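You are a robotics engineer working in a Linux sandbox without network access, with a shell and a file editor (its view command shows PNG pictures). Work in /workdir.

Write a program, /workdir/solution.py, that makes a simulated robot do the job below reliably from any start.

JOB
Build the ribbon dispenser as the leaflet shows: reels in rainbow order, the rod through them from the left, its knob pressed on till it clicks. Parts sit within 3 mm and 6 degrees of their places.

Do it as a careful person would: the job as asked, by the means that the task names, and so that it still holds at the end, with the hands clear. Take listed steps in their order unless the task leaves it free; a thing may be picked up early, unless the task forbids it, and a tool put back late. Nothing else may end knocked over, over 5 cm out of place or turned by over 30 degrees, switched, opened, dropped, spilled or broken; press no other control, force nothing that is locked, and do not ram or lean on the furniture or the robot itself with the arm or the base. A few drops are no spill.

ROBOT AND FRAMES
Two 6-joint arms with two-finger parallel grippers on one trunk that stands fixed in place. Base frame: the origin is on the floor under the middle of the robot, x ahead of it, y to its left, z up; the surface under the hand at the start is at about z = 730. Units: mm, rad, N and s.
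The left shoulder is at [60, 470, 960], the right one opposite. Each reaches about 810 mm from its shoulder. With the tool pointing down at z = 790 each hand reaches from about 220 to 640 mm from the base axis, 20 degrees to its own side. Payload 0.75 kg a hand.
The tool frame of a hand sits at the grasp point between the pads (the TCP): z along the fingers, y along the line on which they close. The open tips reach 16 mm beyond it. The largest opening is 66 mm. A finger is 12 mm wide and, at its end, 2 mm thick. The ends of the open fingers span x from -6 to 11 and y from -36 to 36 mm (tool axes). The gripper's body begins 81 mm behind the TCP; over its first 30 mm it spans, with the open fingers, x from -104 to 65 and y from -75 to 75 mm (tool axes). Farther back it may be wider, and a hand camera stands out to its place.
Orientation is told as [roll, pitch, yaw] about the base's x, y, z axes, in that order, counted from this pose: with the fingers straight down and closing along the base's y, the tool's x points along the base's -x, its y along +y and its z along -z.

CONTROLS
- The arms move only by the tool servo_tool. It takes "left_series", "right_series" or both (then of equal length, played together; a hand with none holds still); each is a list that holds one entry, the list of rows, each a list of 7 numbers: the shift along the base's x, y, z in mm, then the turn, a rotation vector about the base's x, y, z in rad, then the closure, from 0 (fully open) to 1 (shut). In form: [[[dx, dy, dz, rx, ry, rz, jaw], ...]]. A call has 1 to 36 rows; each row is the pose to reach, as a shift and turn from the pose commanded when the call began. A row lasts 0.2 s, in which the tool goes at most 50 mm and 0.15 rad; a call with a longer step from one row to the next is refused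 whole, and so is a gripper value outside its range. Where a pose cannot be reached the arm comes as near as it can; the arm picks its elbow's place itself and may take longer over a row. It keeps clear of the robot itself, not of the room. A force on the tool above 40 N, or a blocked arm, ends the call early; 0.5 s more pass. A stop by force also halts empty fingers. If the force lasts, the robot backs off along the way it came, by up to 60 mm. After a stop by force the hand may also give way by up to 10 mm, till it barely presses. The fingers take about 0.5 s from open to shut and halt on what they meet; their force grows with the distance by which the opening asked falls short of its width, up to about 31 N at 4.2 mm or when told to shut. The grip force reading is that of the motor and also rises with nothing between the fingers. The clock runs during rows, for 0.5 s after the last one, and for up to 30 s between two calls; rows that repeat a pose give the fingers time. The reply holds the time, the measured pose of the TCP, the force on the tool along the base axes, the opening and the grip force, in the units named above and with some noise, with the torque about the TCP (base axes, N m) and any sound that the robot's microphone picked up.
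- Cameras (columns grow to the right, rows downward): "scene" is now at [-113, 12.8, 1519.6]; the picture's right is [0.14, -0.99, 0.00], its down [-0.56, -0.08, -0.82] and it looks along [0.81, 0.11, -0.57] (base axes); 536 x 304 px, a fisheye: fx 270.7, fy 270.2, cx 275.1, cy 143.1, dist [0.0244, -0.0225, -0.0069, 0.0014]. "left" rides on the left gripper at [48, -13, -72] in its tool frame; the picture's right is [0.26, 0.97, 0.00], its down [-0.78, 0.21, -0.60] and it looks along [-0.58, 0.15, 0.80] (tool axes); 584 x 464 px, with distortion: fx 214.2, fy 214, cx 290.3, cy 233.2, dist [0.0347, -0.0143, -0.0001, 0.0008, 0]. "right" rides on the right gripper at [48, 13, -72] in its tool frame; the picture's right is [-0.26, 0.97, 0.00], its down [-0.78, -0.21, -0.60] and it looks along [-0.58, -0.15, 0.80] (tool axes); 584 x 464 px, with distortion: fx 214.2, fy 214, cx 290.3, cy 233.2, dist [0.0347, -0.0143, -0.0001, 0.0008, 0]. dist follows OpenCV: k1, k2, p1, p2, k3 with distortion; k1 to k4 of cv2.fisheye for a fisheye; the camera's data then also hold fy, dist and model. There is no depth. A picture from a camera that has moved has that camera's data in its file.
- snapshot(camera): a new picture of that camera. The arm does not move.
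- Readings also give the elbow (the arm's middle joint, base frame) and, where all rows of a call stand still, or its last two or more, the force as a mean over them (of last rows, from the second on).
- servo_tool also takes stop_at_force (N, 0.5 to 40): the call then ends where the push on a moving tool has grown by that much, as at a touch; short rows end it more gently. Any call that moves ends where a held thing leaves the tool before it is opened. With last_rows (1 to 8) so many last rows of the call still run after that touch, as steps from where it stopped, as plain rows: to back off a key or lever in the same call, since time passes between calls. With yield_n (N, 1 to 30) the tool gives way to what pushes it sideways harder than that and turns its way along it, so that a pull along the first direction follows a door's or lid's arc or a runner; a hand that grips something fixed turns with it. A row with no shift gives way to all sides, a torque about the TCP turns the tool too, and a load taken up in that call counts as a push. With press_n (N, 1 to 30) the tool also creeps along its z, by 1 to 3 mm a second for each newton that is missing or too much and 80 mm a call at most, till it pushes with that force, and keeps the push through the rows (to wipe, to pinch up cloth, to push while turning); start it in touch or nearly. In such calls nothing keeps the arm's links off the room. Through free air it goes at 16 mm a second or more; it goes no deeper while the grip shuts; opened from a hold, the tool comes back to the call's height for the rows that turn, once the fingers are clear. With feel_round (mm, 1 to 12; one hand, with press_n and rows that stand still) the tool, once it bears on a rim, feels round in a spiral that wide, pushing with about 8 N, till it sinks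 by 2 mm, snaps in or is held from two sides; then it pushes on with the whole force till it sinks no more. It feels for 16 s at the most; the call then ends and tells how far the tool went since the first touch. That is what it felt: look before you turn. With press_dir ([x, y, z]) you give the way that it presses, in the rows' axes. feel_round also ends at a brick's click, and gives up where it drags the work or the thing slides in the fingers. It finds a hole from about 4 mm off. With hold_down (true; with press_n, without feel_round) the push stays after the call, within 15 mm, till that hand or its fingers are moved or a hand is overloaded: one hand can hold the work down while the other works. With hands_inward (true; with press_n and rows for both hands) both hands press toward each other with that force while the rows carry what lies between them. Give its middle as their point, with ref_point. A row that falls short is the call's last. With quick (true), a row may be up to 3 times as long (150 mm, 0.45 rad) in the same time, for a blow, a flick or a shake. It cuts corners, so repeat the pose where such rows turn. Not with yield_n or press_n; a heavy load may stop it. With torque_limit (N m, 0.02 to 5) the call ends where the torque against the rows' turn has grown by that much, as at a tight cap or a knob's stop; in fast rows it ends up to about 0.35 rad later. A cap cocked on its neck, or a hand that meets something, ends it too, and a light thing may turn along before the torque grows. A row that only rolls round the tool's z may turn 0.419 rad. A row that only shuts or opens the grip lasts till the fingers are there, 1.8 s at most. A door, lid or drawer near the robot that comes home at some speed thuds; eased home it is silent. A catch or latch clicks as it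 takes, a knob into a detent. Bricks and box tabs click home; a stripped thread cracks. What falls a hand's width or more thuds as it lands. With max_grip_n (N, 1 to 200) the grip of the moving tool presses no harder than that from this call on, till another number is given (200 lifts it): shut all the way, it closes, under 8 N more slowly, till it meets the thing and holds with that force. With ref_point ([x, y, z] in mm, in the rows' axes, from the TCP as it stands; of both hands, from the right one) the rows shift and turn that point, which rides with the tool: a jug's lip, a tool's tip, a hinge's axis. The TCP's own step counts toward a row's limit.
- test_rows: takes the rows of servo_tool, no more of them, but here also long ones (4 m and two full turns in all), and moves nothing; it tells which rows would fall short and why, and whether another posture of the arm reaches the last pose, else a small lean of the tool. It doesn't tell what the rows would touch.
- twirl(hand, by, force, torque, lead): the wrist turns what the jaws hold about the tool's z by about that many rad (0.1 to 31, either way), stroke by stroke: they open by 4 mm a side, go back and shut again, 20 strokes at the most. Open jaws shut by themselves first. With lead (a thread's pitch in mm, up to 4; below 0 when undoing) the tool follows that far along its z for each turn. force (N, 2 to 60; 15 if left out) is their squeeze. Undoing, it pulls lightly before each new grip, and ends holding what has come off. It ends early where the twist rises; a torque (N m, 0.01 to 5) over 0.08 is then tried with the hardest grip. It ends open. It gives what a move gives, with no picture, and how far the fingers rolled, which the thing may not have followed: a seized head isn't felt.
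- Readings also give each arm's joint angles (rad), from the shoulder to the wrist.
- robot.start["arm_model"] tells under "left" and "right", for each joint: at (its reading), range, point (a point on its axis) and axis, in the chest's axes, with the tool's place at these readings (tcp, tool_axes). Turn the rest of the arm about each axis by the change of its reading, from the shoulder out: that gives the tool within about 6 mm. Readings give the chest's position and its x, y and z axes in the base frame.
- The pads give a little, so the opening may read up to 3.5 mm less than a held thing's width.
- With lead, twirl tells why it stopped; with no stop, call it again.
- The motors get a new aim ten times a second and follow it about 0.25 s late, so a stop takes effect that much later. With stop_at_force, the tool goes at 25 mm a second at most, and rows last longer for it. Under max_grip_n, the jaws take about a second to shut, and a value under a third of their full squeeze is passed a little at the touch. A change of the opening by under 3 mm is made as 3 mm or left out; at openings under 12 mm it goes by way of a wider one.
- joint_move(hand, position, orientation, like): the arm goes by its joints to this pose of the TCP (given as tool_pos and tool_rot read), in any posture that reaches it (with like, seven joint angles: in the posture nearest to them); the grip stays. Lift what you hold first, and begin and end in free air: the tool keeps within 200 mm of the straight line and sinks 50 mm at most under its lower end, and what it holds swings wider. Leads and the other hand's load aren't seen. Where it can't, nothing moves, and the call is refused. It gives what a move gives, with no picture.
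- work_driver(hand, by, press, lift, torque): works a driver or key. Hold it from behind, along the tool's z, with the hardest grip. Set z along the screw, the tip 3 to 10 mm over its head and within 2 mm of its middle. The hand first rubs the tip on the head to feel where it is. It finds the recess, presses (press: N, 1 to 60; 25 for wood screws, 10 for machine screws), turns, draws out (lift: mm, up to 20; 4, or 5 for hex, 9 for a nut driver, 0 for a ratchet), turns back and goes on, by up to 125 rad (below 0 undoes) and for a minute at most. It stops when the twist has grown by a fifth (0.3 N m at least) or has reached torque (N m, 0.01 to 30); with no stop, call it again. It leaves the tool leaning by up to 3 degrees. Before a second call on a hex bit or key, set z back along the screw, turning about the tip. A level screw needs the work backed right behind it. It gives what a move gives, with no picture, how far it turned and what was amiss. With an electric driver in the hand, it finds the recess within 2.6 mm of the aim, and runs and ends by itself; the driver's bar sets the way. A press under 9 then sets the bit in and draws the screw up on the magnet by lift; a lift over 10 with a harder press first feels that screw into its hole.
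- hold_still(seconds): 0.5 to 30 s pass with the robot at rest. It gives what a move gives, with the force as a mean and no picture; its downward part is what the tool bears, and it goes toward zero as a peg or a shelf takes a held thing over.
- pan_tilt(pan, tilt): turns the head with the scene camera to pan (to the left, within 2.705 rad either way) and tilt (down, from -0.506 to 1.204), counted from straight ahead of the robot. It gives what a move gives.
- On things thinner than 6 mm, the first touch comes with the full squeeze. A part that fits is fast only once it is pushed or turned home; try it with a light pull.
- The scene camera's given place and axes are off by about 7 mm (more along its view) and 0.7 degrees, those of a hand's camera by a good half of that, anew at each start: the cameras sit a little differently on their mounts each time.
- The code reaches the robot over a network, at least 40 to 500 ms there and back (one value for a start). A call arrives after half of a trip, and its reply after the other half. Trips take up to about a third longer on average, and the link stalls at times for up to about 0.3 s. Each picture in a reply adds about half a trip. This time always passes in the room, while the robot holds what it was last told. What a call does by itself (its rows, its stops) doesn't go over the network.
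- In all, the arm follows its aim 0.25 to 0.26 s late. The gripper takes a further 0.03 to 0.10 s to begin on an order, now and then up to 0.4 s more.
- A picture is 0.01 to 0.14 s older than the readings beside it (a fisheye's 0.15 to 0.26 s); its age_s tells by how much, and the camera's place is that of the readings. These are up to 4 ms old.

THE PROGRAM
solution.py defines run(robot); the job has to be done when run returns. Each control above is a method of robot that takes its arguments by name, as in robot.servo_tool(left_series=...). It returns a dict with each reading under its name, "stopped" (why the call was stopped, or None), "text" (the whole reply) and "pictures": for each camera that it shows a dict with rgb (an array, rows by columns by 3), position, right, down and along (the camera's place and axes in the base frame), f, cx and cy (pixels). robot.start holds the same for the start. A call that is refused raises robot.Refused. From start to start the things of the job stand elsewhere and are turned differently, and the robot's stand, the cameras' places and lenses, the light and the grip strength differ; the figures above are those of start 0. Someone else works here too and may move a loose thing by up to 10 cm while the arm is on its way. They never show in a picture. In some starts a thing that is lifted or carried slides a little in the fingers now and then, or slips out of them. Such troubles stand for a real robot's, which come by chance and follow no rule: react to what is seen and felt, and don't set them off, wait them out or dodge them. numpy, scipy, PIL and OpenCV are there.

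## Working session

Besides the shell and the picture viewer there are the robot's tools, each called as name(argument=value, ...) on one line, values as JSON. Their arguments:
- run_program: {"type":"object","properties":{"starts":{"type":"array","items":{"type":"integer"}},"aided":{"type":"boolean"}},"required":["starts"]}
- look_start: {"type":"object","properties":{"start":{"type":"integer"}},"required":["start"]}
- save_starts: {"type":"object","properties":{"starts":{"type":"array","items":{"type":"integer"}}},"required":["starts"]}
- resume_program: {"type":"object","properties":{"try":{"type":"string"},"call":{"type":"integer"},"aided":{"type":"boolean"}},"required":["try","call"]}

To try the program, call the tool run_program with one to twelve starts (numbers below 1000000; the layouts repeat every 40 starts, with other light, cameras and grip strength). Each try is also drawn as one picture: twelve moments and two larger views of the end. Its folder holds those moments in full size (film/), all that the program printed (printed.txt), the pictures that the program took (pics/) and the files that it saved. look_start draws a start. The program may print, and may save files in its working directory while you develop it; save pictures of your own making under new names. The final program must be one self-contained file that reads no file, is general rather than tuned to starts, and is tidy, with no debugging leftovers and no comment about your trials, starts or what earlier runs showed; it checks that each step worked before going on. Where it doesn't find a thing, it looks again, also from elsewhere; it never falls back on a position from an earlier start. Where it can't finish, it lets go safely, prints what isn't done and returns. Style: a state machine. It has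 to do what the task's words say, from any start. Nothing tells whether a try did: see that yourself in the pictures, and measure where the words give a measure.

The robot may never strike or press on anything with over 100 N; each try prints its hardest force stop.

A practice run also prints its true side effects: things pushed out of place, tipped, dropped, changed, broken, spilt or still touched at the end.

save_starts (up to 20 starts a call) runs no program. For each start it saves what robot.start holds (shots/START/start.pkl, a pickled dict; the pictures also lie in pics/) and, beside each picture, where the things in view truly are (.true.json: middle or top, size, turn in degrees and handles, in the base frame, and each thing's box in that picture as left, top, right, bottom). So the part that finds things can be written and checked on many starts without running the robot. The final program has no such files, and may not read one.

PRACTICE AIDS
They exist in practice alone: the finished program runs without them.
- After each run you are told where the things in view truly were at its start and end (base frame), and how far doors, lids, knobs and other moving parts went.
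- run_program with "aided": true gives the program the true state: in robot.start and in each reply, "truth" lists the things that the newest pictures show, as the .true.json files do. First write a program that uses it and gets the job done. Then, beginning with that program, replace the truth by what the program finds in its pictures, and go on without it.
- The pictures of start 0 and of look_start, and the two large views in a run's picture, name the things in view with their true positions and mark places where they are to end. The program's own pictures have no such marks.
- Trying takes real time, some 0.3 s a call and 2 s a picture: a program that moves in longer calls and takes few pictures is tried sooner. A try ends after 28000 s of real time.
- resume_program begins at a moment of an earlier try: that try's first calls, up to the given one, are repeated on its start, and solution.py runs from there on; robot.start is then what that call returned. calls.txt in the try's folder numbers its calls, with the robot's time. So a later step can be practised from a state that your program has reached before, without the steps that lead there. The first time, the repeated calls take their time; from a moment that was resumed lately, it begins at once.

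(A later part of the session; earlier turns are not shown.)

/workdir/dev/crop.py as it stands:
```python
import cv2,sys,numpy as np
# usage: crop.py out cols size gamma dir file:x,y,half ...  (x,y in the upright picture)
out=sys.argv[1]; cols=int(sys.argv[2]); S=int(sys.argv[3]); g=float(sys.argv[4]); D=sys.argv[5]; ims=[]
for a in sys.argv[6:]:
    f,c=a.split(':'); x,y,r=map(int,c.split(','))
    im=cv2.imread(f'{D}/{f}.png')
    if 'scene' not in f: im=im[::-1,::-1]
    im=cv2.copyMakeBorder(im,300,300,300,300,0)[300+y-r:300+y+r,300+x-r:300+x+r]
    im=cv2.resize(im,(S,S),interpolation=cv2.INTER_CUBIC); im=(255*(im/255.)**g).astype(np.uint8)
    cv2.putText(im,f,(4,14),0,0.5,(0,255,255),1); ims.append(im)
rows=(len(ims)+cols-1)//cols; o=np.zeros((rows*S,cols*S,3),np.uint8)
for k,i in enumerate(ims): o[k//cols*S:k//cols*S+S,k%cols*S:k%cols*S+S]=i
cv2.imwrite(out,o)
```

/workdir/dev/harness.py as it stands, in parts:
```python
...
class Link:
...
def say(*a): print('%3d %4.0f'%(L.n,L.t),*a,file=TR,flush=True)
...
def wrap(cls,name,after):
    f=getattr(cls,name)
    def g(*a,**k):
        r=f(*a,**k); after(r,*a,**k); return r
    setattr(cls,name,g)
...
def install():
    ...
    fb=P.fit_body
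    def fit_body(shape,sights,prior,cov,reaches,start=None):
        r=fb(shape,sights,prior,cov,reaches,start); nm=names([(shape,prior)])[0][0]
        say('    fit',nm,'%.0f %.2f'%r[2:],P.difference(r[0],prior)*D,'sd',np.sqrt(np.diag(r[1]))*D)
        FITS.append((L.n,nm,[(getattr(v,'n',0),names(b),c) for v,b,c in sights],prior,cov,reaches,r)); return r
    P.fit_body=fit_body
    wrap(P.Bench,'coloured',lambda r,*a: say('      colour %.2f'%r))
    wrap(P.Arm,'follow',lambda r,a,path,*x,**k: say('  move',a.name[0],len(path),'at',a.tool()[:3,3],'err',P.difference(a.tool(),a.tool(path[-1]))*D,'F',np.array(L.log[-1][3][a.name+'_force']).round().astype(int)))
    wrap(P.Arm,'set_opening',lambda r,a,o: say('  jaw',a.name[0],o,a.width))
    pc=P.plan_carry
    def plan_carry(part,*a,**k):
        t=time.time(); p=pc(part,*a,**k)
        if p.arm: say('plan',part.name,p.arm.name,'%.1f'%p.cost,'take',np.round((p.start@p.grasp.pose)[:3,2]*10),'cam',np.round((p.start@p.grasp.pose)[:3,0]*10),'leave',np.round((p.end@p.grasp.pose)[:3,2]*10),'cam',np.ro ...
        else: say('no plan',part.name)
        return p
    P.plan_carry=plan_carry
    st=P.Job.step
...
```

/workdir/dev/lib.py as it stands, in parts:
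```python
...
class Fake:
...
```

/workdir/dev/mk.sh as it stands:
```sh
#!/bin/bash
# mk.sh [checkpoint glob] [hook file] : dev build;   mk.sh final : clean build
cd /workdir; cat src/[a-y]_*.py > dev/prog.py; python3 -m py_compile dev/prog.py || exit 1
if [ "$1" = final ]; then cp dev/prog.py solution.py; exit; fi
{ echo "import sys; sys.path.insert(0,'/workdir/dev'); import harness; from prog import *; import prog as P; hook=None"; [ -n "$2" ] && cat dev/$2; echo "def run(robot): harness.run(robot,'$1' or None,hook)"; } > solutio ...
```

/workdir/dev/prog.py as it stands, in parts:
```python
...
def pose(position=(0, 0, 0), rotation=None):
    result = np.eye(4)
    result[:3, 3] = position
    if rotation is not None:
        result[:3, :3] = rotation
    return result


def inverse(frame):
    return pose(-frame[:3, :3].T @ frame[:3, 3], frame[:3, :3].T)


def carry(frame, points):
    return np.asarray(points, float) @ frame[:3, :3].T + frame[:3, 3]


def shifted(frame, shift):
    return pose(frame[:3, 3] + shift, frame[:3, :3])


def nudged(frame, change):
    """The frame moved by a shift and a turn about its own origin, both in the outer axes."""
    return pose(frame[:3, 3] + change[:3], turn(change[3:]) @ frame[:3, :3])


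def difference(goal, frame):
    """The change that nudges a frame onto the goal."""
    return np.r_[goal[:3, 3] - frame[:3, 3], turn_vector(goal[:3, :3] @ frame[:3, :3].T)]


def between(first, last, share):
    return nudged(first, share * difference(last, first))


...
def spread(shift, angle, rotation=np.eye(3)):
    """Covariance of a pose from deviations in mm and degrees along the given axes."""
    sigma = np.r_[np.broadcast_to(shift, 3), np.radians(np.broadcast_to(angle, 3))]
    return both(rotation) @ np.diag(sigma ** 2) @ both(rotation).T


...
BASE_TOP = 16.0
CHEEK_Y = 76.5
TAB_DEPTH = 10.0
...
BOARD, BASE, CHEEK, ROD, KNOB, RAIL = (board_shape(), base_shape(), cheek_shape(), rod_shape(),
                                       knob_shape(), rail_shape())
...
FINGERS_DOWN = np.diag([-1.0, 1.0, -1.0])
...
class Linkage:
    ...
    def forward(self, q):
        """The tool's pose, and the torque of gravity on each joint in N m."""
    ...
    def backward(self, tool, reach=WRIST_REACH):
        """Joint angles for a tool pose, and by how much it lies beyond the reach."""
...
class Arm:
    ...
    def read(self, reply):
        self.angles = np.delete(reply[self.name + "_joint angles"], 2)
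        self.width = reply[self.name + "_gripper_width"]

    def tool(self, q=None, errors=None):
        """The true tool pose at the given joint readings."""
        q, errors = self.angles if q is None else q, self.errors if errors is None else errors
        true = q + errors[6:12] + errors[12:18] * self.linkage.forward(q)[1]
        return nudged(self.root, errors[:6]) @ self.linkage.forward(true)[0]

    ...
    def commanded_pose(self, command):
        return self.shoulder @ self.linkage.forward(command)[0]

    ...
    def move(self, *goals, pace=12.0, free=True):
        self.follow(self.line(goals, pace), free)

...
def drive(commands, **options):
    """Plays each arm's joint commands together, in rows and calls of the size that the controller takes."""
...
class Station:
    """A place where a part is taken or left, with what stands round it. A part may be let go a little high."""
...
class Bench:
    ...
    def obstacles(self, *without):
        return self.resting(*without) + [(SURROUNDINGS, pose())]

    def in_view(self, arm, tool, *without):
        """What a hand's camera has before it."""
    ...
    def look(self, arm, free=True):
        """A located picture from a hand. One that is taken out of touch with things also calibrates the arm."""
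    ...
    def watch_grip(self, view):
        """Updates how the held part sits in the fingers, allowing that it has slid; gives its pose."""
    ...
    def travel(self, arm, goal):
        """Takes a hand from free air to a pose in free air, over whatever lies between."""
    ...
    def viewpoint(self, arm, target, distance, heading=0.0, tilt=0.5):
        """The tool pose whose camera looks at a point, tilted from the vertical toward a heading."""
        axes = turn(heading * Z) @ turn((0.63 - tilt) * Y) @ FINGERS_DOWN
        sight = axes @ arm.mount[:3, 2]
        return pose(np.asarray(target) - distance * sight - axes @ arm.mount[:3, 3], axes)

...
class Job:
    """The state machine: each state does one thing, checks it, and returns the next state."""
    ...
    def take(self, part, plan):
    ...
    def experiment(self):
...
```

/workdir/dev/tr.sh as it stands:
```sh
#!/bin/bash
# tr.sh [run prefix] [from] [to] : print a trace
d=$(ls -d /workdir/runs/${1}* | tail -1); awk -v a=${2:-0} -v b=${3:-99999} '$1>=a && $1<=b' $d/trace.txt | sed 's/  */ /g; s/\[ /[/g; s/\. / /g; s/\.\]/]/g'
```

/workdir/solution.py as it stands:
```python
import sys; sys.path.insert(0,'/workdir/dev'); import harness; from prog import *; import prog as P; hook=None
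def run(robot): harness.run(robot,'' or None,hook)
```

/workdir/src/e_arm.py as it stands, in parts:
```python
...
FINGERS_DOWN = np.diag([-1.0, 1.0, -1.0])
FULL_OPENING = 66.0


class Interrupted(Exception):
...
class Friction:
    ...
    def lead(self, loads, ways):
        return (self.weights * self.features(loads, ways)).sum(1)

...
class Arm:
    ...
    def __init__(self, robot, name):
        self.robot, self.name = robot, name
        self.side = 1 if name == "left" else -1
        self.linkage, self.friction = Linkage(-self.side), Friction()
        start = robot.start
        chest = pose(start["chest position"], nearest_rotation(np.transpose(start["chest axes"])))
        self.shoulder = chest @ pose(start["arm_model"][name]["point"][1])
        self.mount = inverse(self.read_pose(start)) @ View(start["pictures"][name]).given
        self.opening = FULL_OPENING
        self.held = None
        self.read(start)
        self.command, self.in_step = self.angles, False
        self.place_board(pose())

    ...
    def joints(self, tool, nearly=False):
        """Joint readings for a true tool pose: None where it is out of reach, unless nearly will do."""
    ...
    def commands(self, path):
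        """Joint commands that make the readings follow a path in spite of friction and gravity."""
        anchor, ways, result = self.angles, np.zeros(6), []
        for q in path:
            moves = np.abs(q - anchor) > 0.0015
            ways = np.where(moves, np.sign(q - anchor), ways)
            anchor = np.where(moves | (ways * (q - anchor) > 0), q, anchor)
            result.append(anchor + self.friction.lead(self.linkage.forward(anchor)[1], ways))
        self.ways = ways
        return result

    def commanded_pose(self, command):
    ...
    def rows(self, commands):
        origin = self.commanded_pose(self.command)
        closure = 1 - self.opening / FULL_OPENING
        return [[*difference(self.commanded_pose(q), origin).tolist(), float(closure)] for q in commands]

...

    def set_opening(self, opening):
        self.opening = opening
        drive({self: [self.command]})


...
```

View /workdir/start0/pics/000_scene.png

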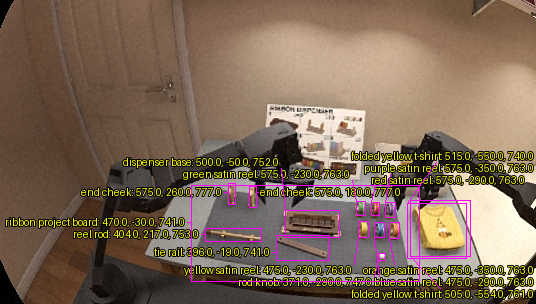

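```bash
cd /workdir; ls runs runs/010*; ls v; dev/tr.sh 010 33 60; python3 -c "
import json
for t in json.load(open('shots/0/pics/'+sorted(f for f in __import__('os').listdir('shots/0/pics') if f.endswith('true.json'))[-1]))['things']: print({k:v for k,v in t.items() if k!='box'})"
```

```text
runs:
002_start1
004_start0
005_start23
006_start23
007_start0
007_start7
008_start0
009_start0
010_start0

runs/010_start0:
calls.txt
ck
film
film.png
fits.pkl
log.pkl
pics
printed.txt
prog.py.txt
solution.py
trace.txt
views
a.png
b.png
 33 111 cam 0.63 [0.5 -0.7 -0.2 0.3 -0.1 0 ] 0.2s
 33 111 fit BASE 1377 0.70 [0 0.1 0.1 0 -0 -0 ] sd [0 0 0 0 0 0]
 33 111 fit RAIL 104 0.42 [-0.6 -0.6 0.4 0.5 2.3 -1.6] sd [0.3 0.4 0.9 0.5 1.1 0.1]
 33 111 colour 0.93
 33 111 fit RAIL 104 0.42 [-0.6 -0.6 0.4 0.5 2.4 -1.6] sd [0.3 0.4 0.9 0.5 1.1 0.1]
 33 111 colour 0.93
 33 111 fit RAIL 71 0.31 [-2.6 0.5 0 0.1 -0.2 -1.6] sd [0.3 0.6 1 1.5 0.9 0.2]
 33 111 fit RAIL 71 0.31 [-2.6 0.5 0 0.1 -0.2 -1.6] sd [0.3 0.6 1 1.5 0.9 0.2]
 33 111 STATE experiment 
 33 111 plan cheek left 0.4 take [3 0 -9] cam [-9 0 -3] leave [3 0 -9] cam [-9 0 -3] [0 76.6 6.1] tcp [-0.7 0 57.9] 0.0s
 34 117 move l 16 at [56.1 230.5 103.3] err [-1.1 0.5 -1.6 0.1 0.4 0.1] F [6 -2 -1]
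 35 117 cam 0.58 [-1.8 -1.3 -0.4 -0.1 -0.2 -0.1] 0.1s
 35 117 fit CHEEK 94 0.61 [0.5 -0 -0.1 -0.1 -0.2 -0.2] sd [0.7 0.2 0.4 0.2 0.6 0.2]
 35 117 colour 0.98
 36 120 move l 7 at [74.8 229.8 58.6] err [0.2 -0.3 0.8 -0.1 0.1 0.1] F [-5 2 1]
 37 120 cam 0.43 [-1.2 0 -0.8 -0 -0.3 -0 ] 0.1s
 37 120 fit CHEEK 93 0.63 [-0.6 0.1 0 0 0.4 0.1] sd [0.6 0.1 0.2 0.1 0.5 0.2]
 37 120 colour 0.99
 38 121 jaw l 0 9.2
 39 121 cam 0.47 [-1.1 0 -0.8 0 -0.4 -0 ] 0.2s
 39 121 fit CHEEK 49 0.43 [-0.2 -0.4 0.1 1 1.1 0.3] sd [0.5 0.1 0.2 0.2 0.7 0.3]
 40 124 move l 7 at [75.3 230.7 91.9] err [-0.3 1.4 -1.3 0.3 0 0.4] F [0 0 -2]
 41 124 cam 0.51 [-1 -0.3 -0.7 0 -0.3 -0 ] 0.2s
 41 124 fit CHEEK 73 0.54 [-0.2 -0.5 0.1 0.5 -0.3 -0.1] sd [0.6 0.1 0.3 0.1 0.6 0.2]
 41 124 fit CHEEK 77 0.55 [-2.4 -0.3 0.7 0.5 -2.2 0.4] sd [0.3 0.1 0.3 0.1 0.5 0.2]
 42 128 move l 15 at [-1 75.9 103.9] err [0.3 -0.6 -0.4 -0.1 0.1 0.4] F [0 0 1]
 43 128 cam 0.59 [-1.5 0.2 -0.4 -0.1 -0.2 -0 ] 0.2s
 43 128 fit CHEEK 65 0.52 [-0.4 -0.2 -0.2 0.1 -0.4 0.1] sd [0.6 0.1 0.3 0.1 0.7 0.2]
 43 128 fit CHEEK 72 0.57 [-1.9 -0.2 0.1 0.2 -1.6 0.4] sd [0.3 0.1 0.3 0.1 0.5 0.2]
 43 128 PRINT [-0.4 -0.9 39.2 -0.2 -0.5 0.3]
 44 132 move l 10 at [-2.5 76.6 80.7] err [-1.1 0 -1.3 0.1 0 0.1] F [0 0 2]
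 45 132 cam 0.62 [-0.4 -0.1 -0.2 -0.1 -0.1 -0 ] 0.1s
 45 132 fit CHEEK 67 0.52 [-0.5 -0.1 -0.1 0.1 -0.5 0.1] sd [0.4 0.1 0.3 0.1 0.5 0.2]
 45 132 fit CHEEK 71 0.54 [-1.2 -0.1 0.1 0.2 -1.1 0.3] sd [0.3 0.1 0.3 0.2 0.5 0.2]
 45 132 PRINT [-0.9 -0.7 17.2 -0 -0.7 -0 ]
 46 134 move l 3 at [-2.2 76 77.1] err [-0.9 -0.6 0.9 0.1 -0.2 -0.2] F [-4 5 0]
 47 134 cam 0.59 [-0.3 -0.2 -0.3 -0 -0.1 -0 ] 0.2s
 47 134 fit CHEEK 67 0.52 [-0.2 -0 -0.1 -0 -0.2 0 ] sd [0.4 0.1 0.3 0.1 0.5 0.2]
 47 134 fit CHEEK 68 0.52 [-1 0.1 0.1 0 -0.7 0.3] sd [0.3 0.1 0.3 0.2 0.5 0.2]
 47 134 PRINT [-0.7 -0.2 13 0.2 -0.5 -0.1]
 48 135 move l 2 at [-2.3 75.8 76.2] err [-1.1 -0.8 0.1 0 0 -0.1] F [-5 6 1]
 49 135 cam 0.60 [-0.1 0 -0.1 -0 -0.1 -0 ] 0.1s
 49 135 fit CHEEK 66 0.51 [-0.2 0 -0 0 -0.1 0 ] sd [0.4 0.1 0.3 0.1 0.4 0.2]
 49 135 fit CHEEK 67 0.50 [-0.8 0 0.3 0.1 -0.4 0.2] sd [0.3 0.1 0.3 0.2 0.5 0.2]
 49 135 PRINT [-1.2 -1.3 12.9 0 -0.2 -0.1]
 50 137 move l 1 at [-2.3 75.8 76.1] err [-1 -0.8 0.2 0 -0.1 -0.1] F [-5 6 0]
 51 137 cam 0.60 [-0.1 0 -0.1 -0 -0.1 -0 ] 0.1s
 51 137 fit CHEEK 68 0.51 [-0.4 0 0.1 0 -0.2 0.1] sd [0.3 0.1 0.2 0.1 0.4 0.2]
 51 137 fit CHEEK 68 0.51 [-0.6 -0 0.2 0.1 -0.3 0.1] sd [0.3 0.1 0.3 0.2 0.5 0.2]
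 51 137 PRINT [-0.8 -1.2 12.9 0 -0.4 -0.1]
 52 139 move l 3 at [-0.1 74.7 74.8] err [1.3 -1.9 4.4 -0.7 -0.4 -0.2] F [-1 2 2]
 53 139 cam 0.57 [-0.6 0.5 -0.3 -0 -0.1 -0 ] 0.2s
 53 139 fit CHEEK 78 0.58 [-0.1 -0 0 0 -0.1 0 ] sd [0.3 0.1 0.2 0.1 0.4 0.2]
 53 139 fit CHEEK 70 0.56 [-0.2 -0.1 0 0.1 -0.2 0 ] sd [0.3 0.1 0.3 0.2 0.5 0.2]
 53 139 PRINT [1.6 -2.4 10.9 -0.7 -0.6 -0.2]
 54 141 move l 6 at [0.5 74.1 73.4] err [1.9 -2.5 10.9 -0.7 -0.5 -0.4] F [-8 10 10]
 55 141 cam 0.56 [-0.7 0.7 -0.2 -0.1 -0.2 -0.1] 0.2s
 55 141 fit CHEEK 50 0.47 [0.1 -0 -0.1 -0.1 0.2 0.2] sd [0.2 0.2 0.2 0.2 0.4 0.2]
 55 141 fit CHEEK 55 0.51 [0.3 0.1 -0.1 -0.1 0.6 0.6] sd [0.3 0.2 0.3 0.3 0.5 0.3]
 55 141 PRINT [1.7 -2.8 9.3 -0.5 -0.6 -0.6]
 55 141 END real 112 s
{'name': 'end cheek', 'centre': [575.0, 260.0, 777.0], 'size': [10.0, 54.0, 83.0], 'yaw': -90.0, 'tilt': 0, 'foot_top_z': [736.0, 819.0]}
{'name': 'end cheek', 'centre': [575.0, 180.0, 777.0], 'size': [10.0, 54.0, 83.0], 'yaw': -90.0, 'tilt': 0, 'foot_top_z': [736.0, 819.0]}
{'name': 'red satin reel', 'centre': [575.0, -290.0, 763.0], 'size': [50.0, 50.0, 18.0], 'yaw': 9.0, 'tilt': 90, 'foot_top_z': [738.0, 788.0]}
{'name': 'orange satin reel', 'centre': [475.0, -350.0, 763.0], 'size': [50.0, 50.0, 18.0], 'yaw': 10.0, 'tilt': 90, 'foot_top_z': [738.0, 788.0]}
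{'name': 'yellow satin reel', 'centre': [475.0, -230.0, 763.0], 'size': [50.0, 50.0, 18.0], 'yaw': 15.0, 'tilt': 90, 'foot_top_z': [738.0, 788.0]}
{'name': 'green satin reel', 'centre': [575.0, -230.0, 763.0], 'size': [50.0, 50.0, 18.0], 'yaw': 11.0, 'tilt': 90, 'foot_top_z': [738.0, 788.0]}
{'name': 'blue satin reel', 'centre': [475.0, -290.0, 763.0], 'size': [50.0, 50.0, 18.0], 'yaw': 12.0, 'tilt': 90, 'foot_top_z': [738.0, 788.0]}
{'name': 'purple satin reel', 'centre': [575.0, -350.0, 763.0], 'size': [50.0, 50.0, 18.0], 'yaw': 7.0, 'tilt': 90, 'foot_top_z': [738.0, 788.0]}
{'name': 'reel rod', 'centre': [404.0, 217.0, 753.0], 'size': [22.0, 22.0, 194.0], 'yaw': 0.0, 'tilt': 90, 'foot_top_z': [739.0, 766.0]}
{'name': 'tie rail', 'centre': [396.0, -19.0, 741.0], 'size': [176.0, 22.0, 10.0], 'yaw': 73.0, 'tilt': 0, 'foot_top_z': [736.0, 746.0]}
{'name': 'rod knob', 'centre': [371.0, -290.0, 747.0], 'size': [22.0, 22.0, 19.0], 'yaw': 180.0, 'tilt': 90, 'foot_top_z': [735.0, 759.0]}
{'name': 'ribbon project board', 'centre': [470.0, -30.0, 741.0], 'size': [720.0, 320.0, 23.0], 'yaw': -90.0, 'tilt': 0, 'foot_top_z': [730.0, 753.0]}
{'name': 'dispenser base', 'centre': [500.0, -50.0, 752.0], 'size': [190.0, 84.0, 32.0], 'yaw': -90.0, 'tilt': 0, 'foot_top_z': [736.0, 768.0]}
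{'name': 'folded yellow t-shirt', 'centre': [505.0, -554.0, 761.0], 'size': [189.0, 229.0, 21.0], 'yaw': -89.0, 'tilt': 0, 'foot_top_z': [751.0, 772.0]}
{'name': 'folded yellow t-shirt', 'centre': [515.0, -550.0, 740.0], 'size': [189.0, 229.0, 21.0], 'yaw': -91.0, 'tilt': 0, 'foot_top_z': [728.0, 752.0]}
```

```bash
cd /workdir; export OMP_NUM_THREADS=1 OPENBLAS_NUM_THREADS=1; cat > dev/t12.py <<'E'
from lib import *
L=pickle.load(open(glob.glob('/workdir/runs/010*/log.pkl')[0],'rb'))
F=Fake(0); arms={n:Arm(F,n) for n in('left','right')}
cmd={}; data={n:[] for n in arms}
for n,name,k,r in L:
    if name=='joint_move':
        cmd[k['hand']]=pose(k['position'],Rotation.from_euler('xyz',k['orientation']).as_matrix()@FINGERS_DOWN)
    if name=='servo_tool':
        for h,a in arms.items():
            if h+'_series' in k:
                cmd[h]=nudged(cmd[h],np.array(k[h+'_series'][0][-1][:6])); a.read(r)
                qc=a.linkage.backward(inverse(a.shoulder)@cmd[h])[0]; q=a.angles
                T=a.commanded_pose(q); J=np.array([difference(a.commanded_pose(q+1e-5*e),T)/1e-5 for e in np.eye(6)]).T; J[:3]/=1000
                tau=J.T@np.r_[r[h+'_force'],r[h+'_ft_torque']]
                data[h].append((n,(qc-q)*1000,tau,a.linkage.forward(q)[1]))
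for h in arms:
    for n,d,t,g in data[h][-14:]: print(h[0],n,np.round(d,1),t,np.round(g,1))
print(L[-2][3]['text'])
E
cd dev; python3 t12.py
```

```text
l 29 [ -1.8 -33.9   0.7  -1.4  -4.5   6. ] [-0.31  0.39 -1.18 -0.07 -0.86 -0.03] [ 0.  11.6  5.  -0.1  0.2  0. ]
l 31 [  2.2  -8.  -13.1   1.5   2.4   0.2] [ 0.07 -0.27  0.53  0.04  0.63 -0.04] [ 0.  12.6  5.  -0.1 -0.3  0. ]
l 32 [  2.2  -8.  -13.1   1.5   2.4   0.2] [0.1  0.07 0.77 0.02 0.66 0.  ] [ 0.  12.6  5.  -0.1 -0.3  0. ]
l 34 [ -0.2 -38.7   1.   -7.8  -9.2   5.6] [-0.5  -0.   -1.45 -0.21 -1.01 -0.  ] [ 0.  12.5  5.3  0.1  0.2  0. ]
l 36 [ -0.1  -7.3 -11.9  -8.   -9.2   2.3] [0.39 0.61 1.58 0.22 1.01 0.03] [ 0.  12.9  5.2  0.1  0.2  0. ]
l 38 [ -0.1  -7.3 -11.9  -6.   -4.2   1.3] [0.39 0.1  0.94 0.18 0.79 0.02] [ 0.  12.9  5.2  0.1  0.2  0. ]
l 40 [  0.7 -40.3 -16.    8.4  -0.5  -9.8] [ 0.08  1.33  0.66  0.06 -0.01  0.  ] [ 0.  12.8  5.4  0.1  0.2  0. ]
l 42 [  1.8 -14.1  -4.2  -7.2  -4.9   0.3] [-0.06 -0.55 -0.19 -0.01  0.12  0.04] [ 0.  13.8  5.7  0.2  0.2  0. ]
l 44 [ -2.5 -10.   -2.3  -3.4  -6.   -0.6] [-0.13 -0.79 -0.31 -0.12  0.1  -0.02] [ 0.  13.9  5.6  0.2  0.2  0. ]
l 46 [ -3.5  -7.  -15.8   5.7   0.4  -1.7] [-0.02  0.63  1.53  0.08  1.2   0.  ] [ 0.  13.9  5.6  0.2  0.2  0. ]
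l 48 [ -2.8  -9.  -13.2   3.4  -1.4  -0.9] [-0.39  0.53  1.71 -0.04  1.4  -0.04] [ 0.  13.9  5.6  0.2  0.2  0. ]
l 50 [ -3.3  -7.5 -16.5   5.8   1.6  -2.5] [-0.34  1.08  1.99  0.02  1.43 -0.02] [ 0.  13.9  5.6  0.2  0.2  0. ]
l 52 [  0.5  -1.2 -15.5  -0.1   2.7   3.3] [-0.62 -0.46  0.2  -0.23  0.51 -0.04] [ 0.  13.9  5.6  0.2  0.2  0. ]
l 54 [  0.7   5.3  -6.3  -8.8 -11.   12.6] [-0.46 -3.95  0.24 -0.27  2.11 -0.05] [ 0.  14.   5.6  0.2  0.2  0. ]
r 5 [  1.1  -7.5 -11.1  -0.6  -2.1   1.3] [-0.38  0.35  1.2  -0.2   0.64  0.01] [ 0. 10.  5. -0. -0.  0.]
r 7 [ -4.4 -29.4  -0.4   0.7  -3.6 -11.9] [-0.12 -0.13 -1.47  0.   -0.8   0.05] [0.  9.4 4.5 0.  0.  0. ]
r 9 [  2.9 -26.7   1.3  -4.   -4.1  11. ] [-0.16  0.43 -0.76 -0.18 -0.39 -0.02] [0.  8.5 3.9 0.2 0.1 0. ]
r 11 [ -2.5  -6.8 -11.7  -0.5   3.2   6.1] [-0.09  0.52  1.39 -0.18  0.74 -0.04] [ 0.  11.8  5.1 -0.1  0.1  0. ]
r 13 [ -3.2 -38.7   6.5   1.2 -11.1   0.1] [-0.16  0.38 -0.74  0.   -0.5   0.02] [ 0.  11.1  4.9 -0.1  0.2  0. ]
r 15 [ 3.4 -9.3 -7.3  0.7  3.3 -5.2] [-0.22 -0.01  1.18 -0.17  0.91  0.02] [ 0.  12.1  4.9 -0.1 -0.3  0. ]
r 16 [ 3.4 -9.3 -7.3  0.7  3.3 -5.2] [-0.1   0.25  0.92 -0.08  0.54  0.02] [ 0.  12.1  4.9 -0.1 -0.3  0. ]
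r 18 [ -2.4 -21.9   3.5  -3.8  -8.4   1.3] [ 0.08 -0.41 -1.44  0.11 -0.52  0.03] [ 0.   5.   5.4 -0.  -0.   0. ]
r 19 [ -2.4 -19.9   1.5  -3.8  -5.4   1.3] [ 0.03  0.02 -0.94  0.08 -0.5   0.  ] [ 0.   5.   5.4 -0.  -0.   0. ]
t: 141.1
left_tool_pos: [498.4, 25.2, 807.2]
left_tool_rot: [-0.049, -0.33, -0.004]
left_force: [-8.4, 9.6, 9.6]
left_ft_torque: [0.09, 0.04, -0.02]
left_gripper_width: 9.2
left_finger_force: 31.1
left_joint angles: [0.86, 0.991, 0.0, 0.843, -0.244, 1.061, 0.941]
left_elbow: [245.2, 254.9, 1073.9]
right_tool_pos: [329.5, -409.9, 988.8]
right_tool_rot: [0.0, 0.003, 0.005]
right_force: [3.1, 0.9, 1.1]
right_ft_torque: [0.0, 0.14, 0.01]
right_gripper_width: 66.0
right_finger_force: 0.0
right_joint angles: [0.218, -0.239, 0.0, 2.068, 0.002, 1.316, 0.211]
right_elbow: [47.0, -473.1, 1266.0]
left joints allow a turn about the tool's z of: [4.014, -2.094]
chest position: [-0.1, 0.1, 960.1]
chest axes: [[1.0, 0.0, 0.0003], [0.0, 1.0, -0.0001], [-0.0003, 0.0001, 1.0]]
head pan, tilt: [0.134, 0.606]
```

```bash
cd /workdir; cat > dev/k1.py <<'E'
def hook(job,state):
    import numpy as np
    def ex():
        b=job.bench; a=b.left
        a.opening=0
        for spot in [(-140,150,0),(10,160,0)]:
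            goal=pose(np.array(spot)+[0,0,17.],FINGERS_DOWN)
            b.travel(a,shifted(goal,30*Z)); a.move(goal,pace=5)
            T0=a.commanded_pose(a.command)
            for d in [(0,0,-5),(0,0,-10),(0,0,-20),(0,0,-30),(5,0,-30),(-5,0,-30),(0,5,-30),(0,-5,-30),(0,0,-30),(0,0,-15),(0,0,0)]:
                q=a.linkage.backward(inverse(a.shoulder)@shifted(T0,d))[0]
                try: drive({a:list(np.linspace(a.command,q,4)[1:])})
                except Interrupted: break
                r=harness.L.log[-1][3]
                T=a.commanded_pose(a.angles); J=np.array([difference(a.commanded_pose(a.angles+1e-5*e),T)/1e-5 for e in np.eye(6)]).T; J[:3]/=1000
                harness.say(d,(a.command-a.angles)*1000,'tau',np.round(10*J.T@np.r_[r['left_force'],r['left_ft_torque']]),'F',r['left_force'],'at',a.tool()[:3,3]-goal[:3,3])
            a.move(shifted(goal,30*Z),free=False)
    return ex
E
dev/mk.sh '010*/ck/033_*' k1.py
```

```text
(no output)
```

resume_program(try="010_start0", call=33)

```text
start 0: the program ran to its end; ended at 152 s after 22 calls; force stops 1, the hardest at 40 N; side effects: none; picture: runs/011_start0/film.png
truly, at the start (base frame, mm): end cheek middle [575.0, 260.0, 777.0], turned -90.0 degrees; end cheek middle [575.0, 180.0, 777.0], turned -90.0 degrees; red satin reel middle [575.0, -290.0, 763.0], turned 9.0 degrees; orange satin reel middle [475.0, -350.0, 763.0], turned 10.0 degrees; yellow satin reel middle [475.0, -230.0, 763.0], turned 15.0 degrees; green satin reel middle [575.0, -230.0, 763.0], turned 11.0 degrees; blue satin reel middle [475.0, -290.0, 763.0], turned 12.0 degrees; purple satin reel middle [575.0, -350.0, 763.0], turned 7.0 degrees; reel rod middle [404.0, 217.0, 753.0], turned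 0.0 degrees; tie rail middle [396.0, -19.0, 741.0], turned 73.0 degrees; rod knob middle [371.0, -290.0, 747.0], turned 180.0 degrees; ribbon project board middle [470.0, -30.0, 741.0], turned -90.0 degrees; dispenser base middle [500.0, -50.0, 752.0], turned -90.0 degrees; folded yellow t-shirt middle [505.0, -554.0, 761.0], turned -89.0 degrees; folded yellow t-shirt middle [515.0, -550.0, 740.0], turned -91.0 degrees
truly, at the end (base frame, mm): end cheek middle [575.0, 260.0, 777.0], turned -90.0 degrees; end cheek middle [575.0, 180.0, 777.0], turned -90.0 degrees; red satin reel middle [575.0, -290.0, 763.0], turned 180.0 degrees; orange satin reel middle [475.0, -350.0, 763.0], turned 180.0 degrees; yellow satin reel middle [475.0, -230.0, 763.0], turned 180.0 degrees; green satin reel middle [575.0, -230.0, 763.0], turned 180.0 degrees; blue satin reel middle [475.0, -290.0, 763.0], turned 180.0 degrees; purple satin reel middle [575.0, -350.0, 763.0], turned 180.0 degrees; reel rod middle [404.0, 217.0, 753.0], turned 0.0 degrees; tie rail middle [396.0, -19.0, 741.0], turned 73.0 degrees; rod knob middle [372.0, -291.0, 747.0], turned 180.0 degrees; ribbon project board middle [470.0, -30.0, 741.0], turned -90.0 degrees; dispenser base middle [500.0, -50.0, 752.0], turned -90.0 degrees; folded yellow t-shirt middle [505.0, -554.0, 761.0], turned -89.0 degrees; folded yellow t-shirt middle [515.0, -550.0, 740.0], turned -91.0 degrees; dispenser leaflet middle [857.0, -41.0, 863.0], turned -88.0 degrees
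```

```bash
cd /workdir; dev/tr.sh 011
```

```text
 33 0 STATE ex 
 34 116 move l 20 at [-140.3 150.9 47.1] err [-0.3 0.9 0.1 -0.1 0.1 -0 ] F [5 -4 -2]
 35 119 move l 9 at [-139.3 149.2 20.3] err [0.8 -0.8 3.3 -0.2 -0.2 0 ] F [-3 4 7]
 36 120 (0, 0, -5) [2.4 9 -10.2 -2.9 -13 6.3] tau [1 -43 -0 2 15 0] F [-4.4, 5.1, 12.4] at [1.6 -1.8 2.8]
 37 122 (0, 0, -10) [2.4 15.8 -5.9 -2.5 -16.1 9.5] tau [0 -86 -13 2 22 -0] F [-5.9, 7.3, 22.7] at [3.2 -3.8 2.1]
 38 123 (0, 0, -20) [2.4 36.8 -5 -1.5 -20 9.1] tau [1 -112 -13 2 30 -1] F [-8.8, 10.9, 30.0] at [5.9 -7 2.4]
 39 125 STOPPED stopped in row 4 (left hand): the force on the tool passed its limit at 40 N (the readings are from after the stop); the commanded pose is now the measured one
 40 126 move l 4 at [-143.4 154.6 43.1] err [-3.4 4.5 -3.9 0.9 0.6 -0.1] F [2 -2 -3]
 42 132 move l 20 at [8.8 159 46 ] err [-1.2 -1 -1 0.2 0 -0.1] F [-6 5 1]
 43 135 move l 9 at [9.7 159.9 19.8] err [-0.3 -0.1 2.8 0 -0.2 -0 ] F [0 2 10]
 44 136 (0, 0, -5) [-2.6 10.7 -7.7 4.3 -7.2 -2.1] tau [-3 -65 -23 -0 10 -0] F [-2.9, 3.1, 13.3] at [0.5 -0.7 2.8]
 45 138 (0, 0, -10) [-2.6 17 -4 2.5 -8.3 -2.6] tau [5 -86 -30 3 14 -0] F [-4.8, 2.8, 17.5] at [2 -2.4 2.5]
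 46 139 (0, 0, -20) [-2.6 34.3 -4.8 2.9 -12.8 -2.5] tau [0 -114 -32 2 25 -0] F [-8.7, 7.1, 24.3] at [4.1 -4.1 2.3]
 47 140 (0, 0, -30) [-2.6 50.5 -3.5 3.2 -15.3 -3.4] tau [3 -145 -40 3 33 -0] F [-12.4, 9.5, 31.2] at [7 -6.4 2 ]
 48 142 (5, 0, -30) [-7.9 48.9 1.5 2.8 -10.4 -3.4] tau [1 -147 -40 2 34 -1] F [-13.5, 10.9, 31.5] at [11.8 -10.2 2.8]
 49 143 (-5, 0, -30) [2.8 37.5 27.9 3.6 -0.9 0.7] tau [-5 -179 -102 2 -15 -0] F [5.7, -3.5, 28.6] at [11.5 -10 3.6]
 50 145 (0, 5, -30) [-9.5 41.7 17.2 1.8 6.2 -11.4] tau [5 -164 -85 4 -6 0] F [0.5, -1.4, 27.6] at [11.2 -10.1 3 ]
 51 146 (0, -5, -30) [4.3 47.2 3.1 0.7 -9 4.5] tau [-5 -139 -40 0 29 -1] F [-10.9, 10.0, 29.2] at [11.3 -10.3 2.2]
 52 148 (0, 0, -30) [-2.6 38.5 21.5 1.2 -11.3 -3.4] tau [-2 -182 -89 2 1 0] F [0.1, 0.4, 31.7] at [11.4 -10.3 2.4]
 53 149 (0, 0, -15) [-0.6 15.6 16.3 0.7 11.8 -2.1] tau [-1 -91 -60 2 -16 0] F [5.6, -4.3, 13.0] at [10.3 -8 2.7]
 54 150 (0, 0, 0) [-0.6 -5.4 8.1 0.1 10.1 -0.6] tau [3 -66 -53 3 -21 0] F [7.5, -6.8, 7.7] at [4.5 -3.4 3.1]
 55 152 move l 4 at [8.3 163 43.7] err [-1.7 3 -3.2 0.5 0.4 0.1] F [1 -1 -3]
 55 152 END real 52 s
```

```bash
cd /workdir; python3 - <<'E'
import re
p='src/e_arm.py'; s=open(p).read()
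s=s.replace('''FULL_OPENING = 66.0
''','''FULL_OPENING = 66.0
JOINT_STIFFNESS = np.array([150.0, 220, 220, 150, 170, 100])
''')
s=s.replace('''    def set_opening(self, opening):''','''    def torques(self, point, force):
        """The joint torques in N m that make the hand push with a force at a point."""
        local = carry(inverse(self.tool()), point)
        speeds = [(carry(self.tool(self.angles + step), local) - point) / 1e-4 for step in 1e-4 * np.eye(6)]
        return 1e-3 * np.array(speeds) @ force

    def pressing(self, point, stages):
        """Joint commands for work in touch at a point. Each stage is a tool pose, a force and a number of rows."""
        frame, last, force, result = self.tool(), self.angles, self.force, []
        for goal, push, count in stages:
            torques = np.linspace(self.torques(point, force), self.torques(point, push), count + 1)[1:]
            for share, torque in zip(np.arange(1, count + 1) / count, torques):
                q = self.joints(between(frame, goal, share), nearly=True)
                ways = np.clip((q - last) / 0.0006 + np.clip(torque / 0.3, -1, 1), -1, 1)
                result.append(q + self.friction.lead(self.linkage.forward(q)[1], ways) + torque / JOINT_STIFFNESS)
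                last = q
            frame, force = goal, push
        self.force = force
        return result

    def press(self, point, *stages):
        drive({self: self.pressing(point, stages)})

    def set_opening(self, opening):''')
s=s.replace('''        self.held = None
        self.read(start)''','''        self.held, self.force = None, np.zeros(3)
        self.read(start)''')
s=s.replace('''        self.ways = ways
        return result
''','''        self.ways, self.force = ways, np.zeros(3)
        return result
''')
open(p,'w').write(s)
p='dev/harness.py'; s=open(p).read()
s=s.replace("    wrap(P.Arm,'set_opening'","""    wrap(P.Arm,'press',lambda r,a,pt,*st: say('  press',a.name[0],'err',P.difference(a.tool()@(a.held.grip if a.held else np.eye(4)),st[-1][0]@(a.held.grip if a.held else np.eye(4)))*D,'want',st[-1][1],'F',np.array(L.log[-1][3][a.name+'_force']).round().astype(int)))
    wrap(P.Arm,'set_opening'""")
open(p,'w').write(s)
E
cat > dev/k2.py <<'E'
def hook(job,state):
    import numpy as np
    b=job.bench
    for a in b.arms: a.force=np.zeros(3)
    def first():
        part=b.cheeks[0]; job.part=part
        goal=b.base@pose((0,CHEEK_Y,BASE_TOP-TAB_DEPTH)); ob=b.obstacles(part)
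        job.plan=plan=plan_carry(part,Station(part,part.pose,ob,camera_toward_robot),Station(part,goal,ob,camera_toward_robot),b.arms)
        job.take(part,plan); arm=plan.arm
        b.travel(arm,shifted(plan.end,30*Z)@inverse(part.grip))
        b.watch_grip(b.look(arm))
        b.travel(b.right,b.viewpoint(b.right,(0,76,40),190,1.1,1.15))
        v=b.look(b.right)
        fr=arm.tool()@part.grip
        fit_body(CHEEK,[(v,b.in_view(b.right,v.tool,part),pose())],fr,spread(3,3),(8,5,3,2))
        return job.experiment
    P.Job.experiment=lambda s:None; P.Job.experiment.__name__='experiment'
    return first
E
dev/mk.sh '010*/ck/033_*' k2.py
```

```text
(no output)
```

resume_program(try="010_start0", call=33)

```text
start 0: the program crashed; ended at 138 s after 13 calls; force stops 0; side effects: rd cheek1 is still touched; picture: runs/012_start0/film.png
truly, at the start (base frame, mm): end cheek middle [575.0, 260.0, 777.0], turned -90.0 degrees; end cheek middle [575.0, 180.0, 777.0], turned -90.0 degrees; red satin reel middle [575.0, -290.0, 763.0], turned 9.0 degrees; orange satin reel middle [475.0, -350.0, 763.0], turned 10.0 degrees; yellow satin reel middle [475.0, -230.0, 763.0], turned 15.0 degrees; green satin reel middle [575.0, -230.0, 763.0], turned 11.0 degrees; blue satin reel middle [475.0, -290.0, 763.0], turned 12.0 degrees; purple satin reel middle [575.0, -350.0, 763.0], turned 7.0 degrees; reel rod middle [404.0, 217.0, 753.0], turned 0.0 degrees; tie rail middle [396.0, -19.0, 741.0], turned 73.0 degrees; rod knob middle [371.0, -290.0, 747.0], turned 180.0 degrees; ribbon project board middle [470.0, -30.0, 741.0], turned -90.0 degrees; dispenser base middle [500.0, -50.0, 752.0], turned -90.0 degrees; folded yellow t-shirt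 middle [505.0, -554.0, 761.0], turned -89.0 degrees; folded yellow t-shirt middle [515.0, -550.0, 740.0], turned -91.0 degrees
truly, at the end (base frame, mm): end cheek middle [575.0, 260.0, 777.0], turned -90.0 degrees; end cheek middle [498.0, 27.0, 813.0], turned -89.0 degrees; red satin reel middle [575.0, -290.0, 763.0], turned 4.0 degrees; orange satin reel middle [475.0, -350.0, 763.0], turned 3.0 degrees; yellow satin reel middle [475.0, -230.0, 763.0], turned 4.0 degrees; green satin reel middle [575.0, -230.0, 763.0], turned 4.0 degrees; blue satin reel middle [475.0, -290.0, 763.0], turned 4.0 degrees; purple satin reel middle [575.0, -350.0, 763.0], turned 3.0 degrees; reel rod middle [404.0, 217.0, 753.0], turned 0.0 degrees; tie rail middle [396.0, -19.0, 741.0], turned 73.0 degrees; rod knob middle [371.0, -290.0, 747.0], turned 180.0 degrees; dispenser base middle [500.0, -50.0, 752.0], turned -90.0 degrees; ribbon project board middle [470.0, -30.0, 741.0], turned -90.0 degrees; dispenser leaflet middle [857.0, -41.0, 863.0], turned -88.0 degrees
Traceback (most recent call last):
  File "solution.py", line 20, in run
    def run(robot): harness.run(robot,'010*/ck/033_*' or None,hook)
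                    ~~~~~~~~~~~^^^^^^^^^^^^^^^^^^^^^^^^^^^^^^^^^^^^
  File "/workdir/dev/harness.py", line 79, in run
    job.run(state)
    ~~~~~~~^^^^^^^
  File "/workdir/dev/prog.py", line 1442, in run
    state = self.step(state)
  File "/workdir/dev/harness.py", line 61, in step
    return st(job,state)
  File "/workdir/dev/prog.py", line 1437, in step
    return state()
  File "solution.py", line 13, in first
    b.travel(b.right,b.viewpoint(b.right,(0,76,40),190,1.1,1.15))
    ~~~~~~~~^^^^^^^^^^^^^^^^^^^^^^^^^^^^^^^^^^^^^^^^^^^^^^^^^^^^^
  File "/workdir/dev/prog.py", line 1322, in travel
    arm.follow(rise + swing + fall)
    ~~~~~~~~~~^^^^^^^^^^^^^^^^^^^^^
  File "/workdir/dev/harness.py", line 26, in g
    r=f(*a,**k); after(r,*a,**k); return r
  File "/workdir/dev/prog.py", line 943, in follow
    drive({self: self.commands(path)})
    ~~~~~^^^^^^^^^^^^^^^^^^^^^^^^^^^^^
  File "/workdir/dev/prog.py", line 1000, in drive
    raise Interrupted(reply["stopped"] or "a pose was out of reach")
prog.Interrupted: a pose was out of reach
```

```bash
cd /workdir; dev/tr.sh 012 39; ls runs/012*/ck runs/012*/views
```

```text
 39 120 cam 0.45 [-1.2 -0.3 -0.8 0 -0.3 -0 ] 0.1s
 39 120 fit CHEEK 94 0.62 [-0.5 0.1 -0 0.1 0.3 0.2] sd [0.6 0.1 0.2 0.1 0.6 0.2]
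 39 120 colour 0.98
 40 122 jaw l 0 9.2
 41 122 cam 0.47 [-1 -0.2 -0.7 0 -0.4 -0 ] 0.3s
 41 122 fit CHEEK 62 0.54 [0.6 0.6 0.1 1.1 -0.4 -0.4] sd [0.5 0.2 0.2 0.1 0.5 0.3]
 42 125 move l 7 at [74.7 230.1 93.2] err [-0.1 -0.2 -0.1 -0 0.1 0.3] F [2 -1 -3]
 43 125 cam 0.51 [-0.9 -0.6 -0.5 0 -0.4 -0 ] 0.1s
 43 125 fit CHEEK 78 0.56 [-0.6 -0.3 0.2 0.4 -0.6 -0.3] sd [0.3 0.1 0.2 0.1 0.4 0.2]
 43 125 fit CHEEK 80 0.57 [-0.7 -0.4 0.2 0.5 -0.7 -0.3] sd [0.3 0.1 0.3 0.1 0.5 0.2]
 44 129 move l 16 at [-1.8 77.3 93.3] err [-0.1 0.9 -0 0.1 -0.2 0.5] F [-5 6 0]
 45 129 cam 0.57 [-1.3 0.3 -0.5 -0.1 -0.2 -0 ] 0.2s
 45 129 fit CHEEK 67 0.51 [0 -0.2 -0.2 0.1 0.1 -0.1] sd [0.2 0.1 0.2 0.1 0.4 0.2]
 45 129 fit CHEEK 69 0.53 [0.1 -0.3 -0.4 0.2 0.1 -0.2] sd [0.3 0.1 0.3 0.2 0.5 0.2]
 46 138 END real 27 s
runs/012_start0/ck:
033_first.pkl

runs/012_start0/views:
035.pkl
039.pkl
041.pkl
043.pkl
045.pkl
```

```bash
cd /workdir; python3 -c "
import pickle
L=pickle.load(open('runs/012_start0/log.pkl','rb')); print(L[-1][3]['text'][:1500])"; python3 dev/crop.py 2>&1 | tail -1; ls runs/012_start0/film
```

```text
t: 137.5
left_tool_pos: [495.3, 28.1, 826.7]
left_tool_rot: [-0.039, -0.314, 0.004]
left_force: [-4.7, 6.1, 0.1]
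left_ft_torque: [-0.13, -0.03, -0.03]
left_gripper_width: 9.2
left_finger_force: 30.9
left_joint angles: [0.86, 0.963, 0.0, 0.829, -0.234, 1.124, 0.934]
left_elbow: [243.1, 257.9, 1082.1]
right_tool_pos: [441.9, -57.7, 826.9]
right_tool_rot: [0.031, -0.534, 0.983]
right_force: [-2.1, -2.8, 1.4]
right_ft_torque: [-0.1, 0.12, 0.05]
right_gripper_width: 66.0
right_finger_force: 0.1
right_joint angles: [0.775, 0.604, 0.0, 1.588, 0.316, 0.452, -0.468]
right_elbow: [217.2, -316.0, 1173.1]
right hand out of reach, approached as far as the arm can: row 36 (row 36: the arm would meet the other arm; short by 5.0 mm and 0.017 rad)
right joints allow a turn about the tool's z of: [3.491, 0.0]
chest position: [0.1, -0.0, 960.1]
chest axes: [[1.0, 0.0, 0.0], [0.0, 1.0, 0.0], [0.0, 0.0, 1.0]]
head pan, tilt: [0.134, 0.606]
IndexError: list index out of range
00_111s.png
01_111s.png
02_118s.png
03_118s.png
04_118s.png
05_125s.png
06_125s.png
07_138s.png
08_138s.png
09_138s.png
10_138s.png
11_138s.png
```

View /workdir/runs/012_start0/film.png

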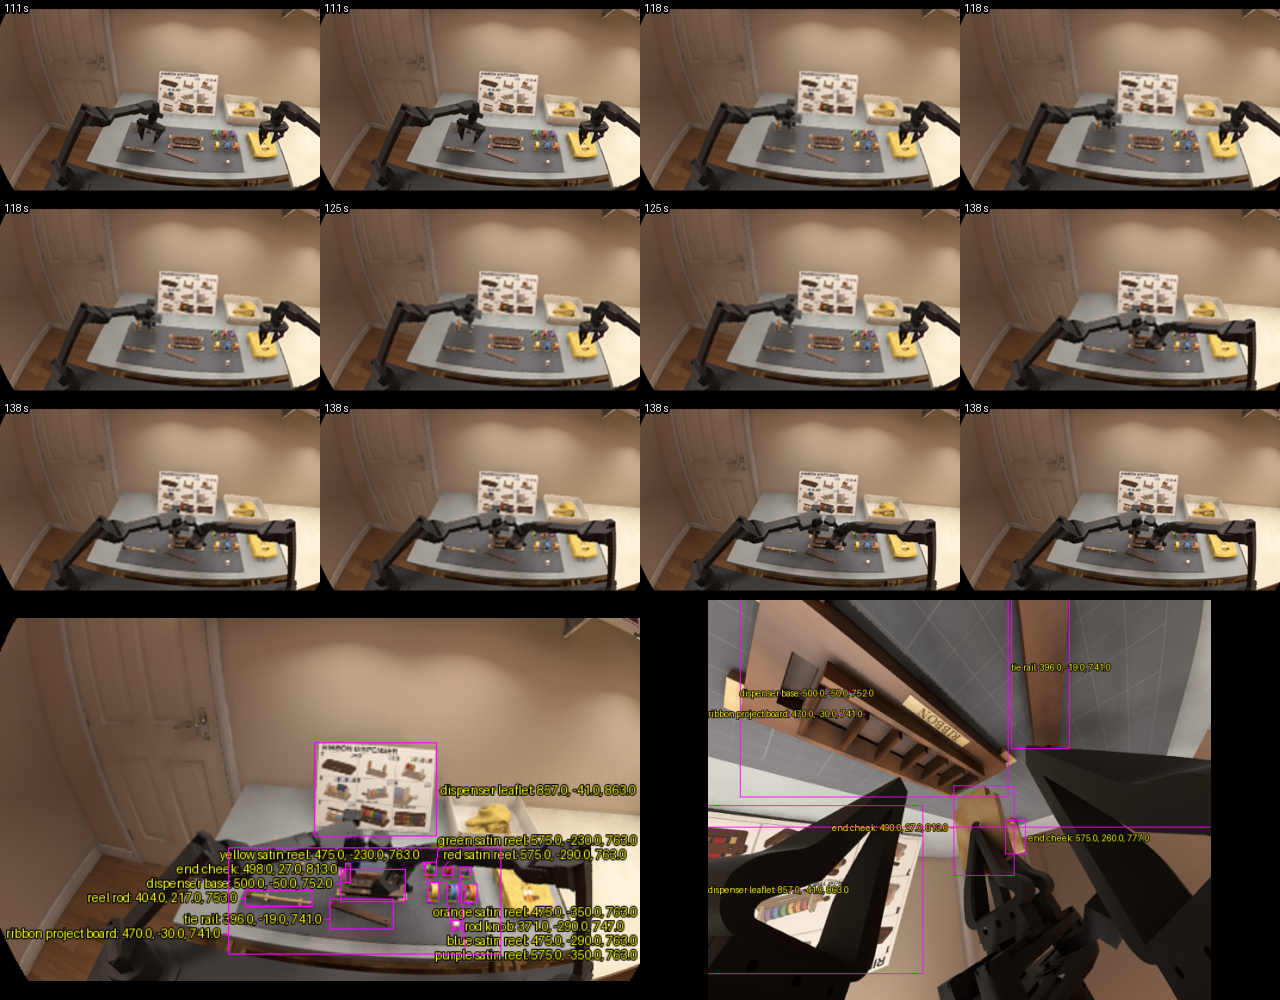

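```bash
cd /workdir; sed -i 's/(0,76,40),190,1.1,1.15/(0,76,35),205,1.25,1.15/; s/P.Job.experiment=lambda s:None; .*/def experiment(s): return None\n    P.Job.experiment=experiment/' dev/k2.py; dev/mk.sh '010*/ck/033_*' k2.py
```

```text
(no output)
```

resume_program(try="010_start0", call=33)

```text
start 0: the program ran to its end; ended at 137 s after 13 calls; force stops 0; side effects: rd cheek1 is still touched; picture: runs/013_start0/film.png
truly, at the start (base frame, mm): end cheek middle [575.0, 260.0, 777.0], turned -90.0 degrees; end cheek middle [575.0, 180.0, 777.0], turned -90.0 degrees; red satin reel middle [575.0, -290.0, 763.0], turned 9.0 degrees; orange satin reel middle [475.0, -350.0, 763.0], turned 10.0 degrees; yellow satin reel middle [475.0, -230.0, 763.0], turned 15.0 degrees; green satin reel middle [575.0, -230.0, 763.0], turned 11.0 degrees; blue satin reel middle [475.0, -290.0, 763.0], turned 12.0 degrees; purple satin reel middle [575.0, -350.0, 763.0], turned 7.0 degrees; reel rod middle [404.0, 217.0, 753.0], turned 0.0 degrees; tie rail middle [396.0, -19.0, 741.0], turned 73.0 degrees; rod knob middle [371.0, -290.0, 747.0], turned 180.0 degrees; ribbon project board middle [470.0, -30.0, 741.0], turned -90.0 degrees; dispenser base middle [500.0, -50.0, 752.0], turned -90.0 degrees; folded yellow t-shirt middle [505.0, -554.0, 761.0], turned -89.0 degrees; folded yellow t-shirt middle [515.0, -550.0, 740.0], turned -91.0 degrees
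truly, at the end (base frame, mm): end cheek middle [575.0, 260.0, 777.0], turned -90.0 degrees; end cheek middle [497.0, 27.0, 814.0], turned -89.0 degrees; red satin reel middle [575.0, -290.0, 763.0], turned 4.0 degrees; orange satin reel middle [475.0, -350.0, 763.0], turned 3.0 degrees; yellow satin reel middle [475.0, -230.0, 763.0], turned 5.0 degrees; green satin reel middle [575.0, -230.0, 763.0], turned 5.0 degrees; blue satin reel middle [475.0, -290.0, 763.0], turned 4.0 degrees; purple satin reel middle [575.0, -350.0, 763.0], turned 3.0 degrees; reel rod middle [404.0, 217.0, 753.0], turned 0.0 degrees; tie rail middle [396.0, -19.0, 741.0], turned 73.0 degrees; rod knob middle [371.0, -290.0, 747.0], turned 180.0 degrees; dispenser base middle [500.0, -50.0, 752.0], turned -90.0 degrees; ribbon project board middle [470.0, -30.0, 741.0], turned -90.0 degrees; dispenser leaflet middle [857.0, -41.0, 863.0], turned -88.0 degrees
```

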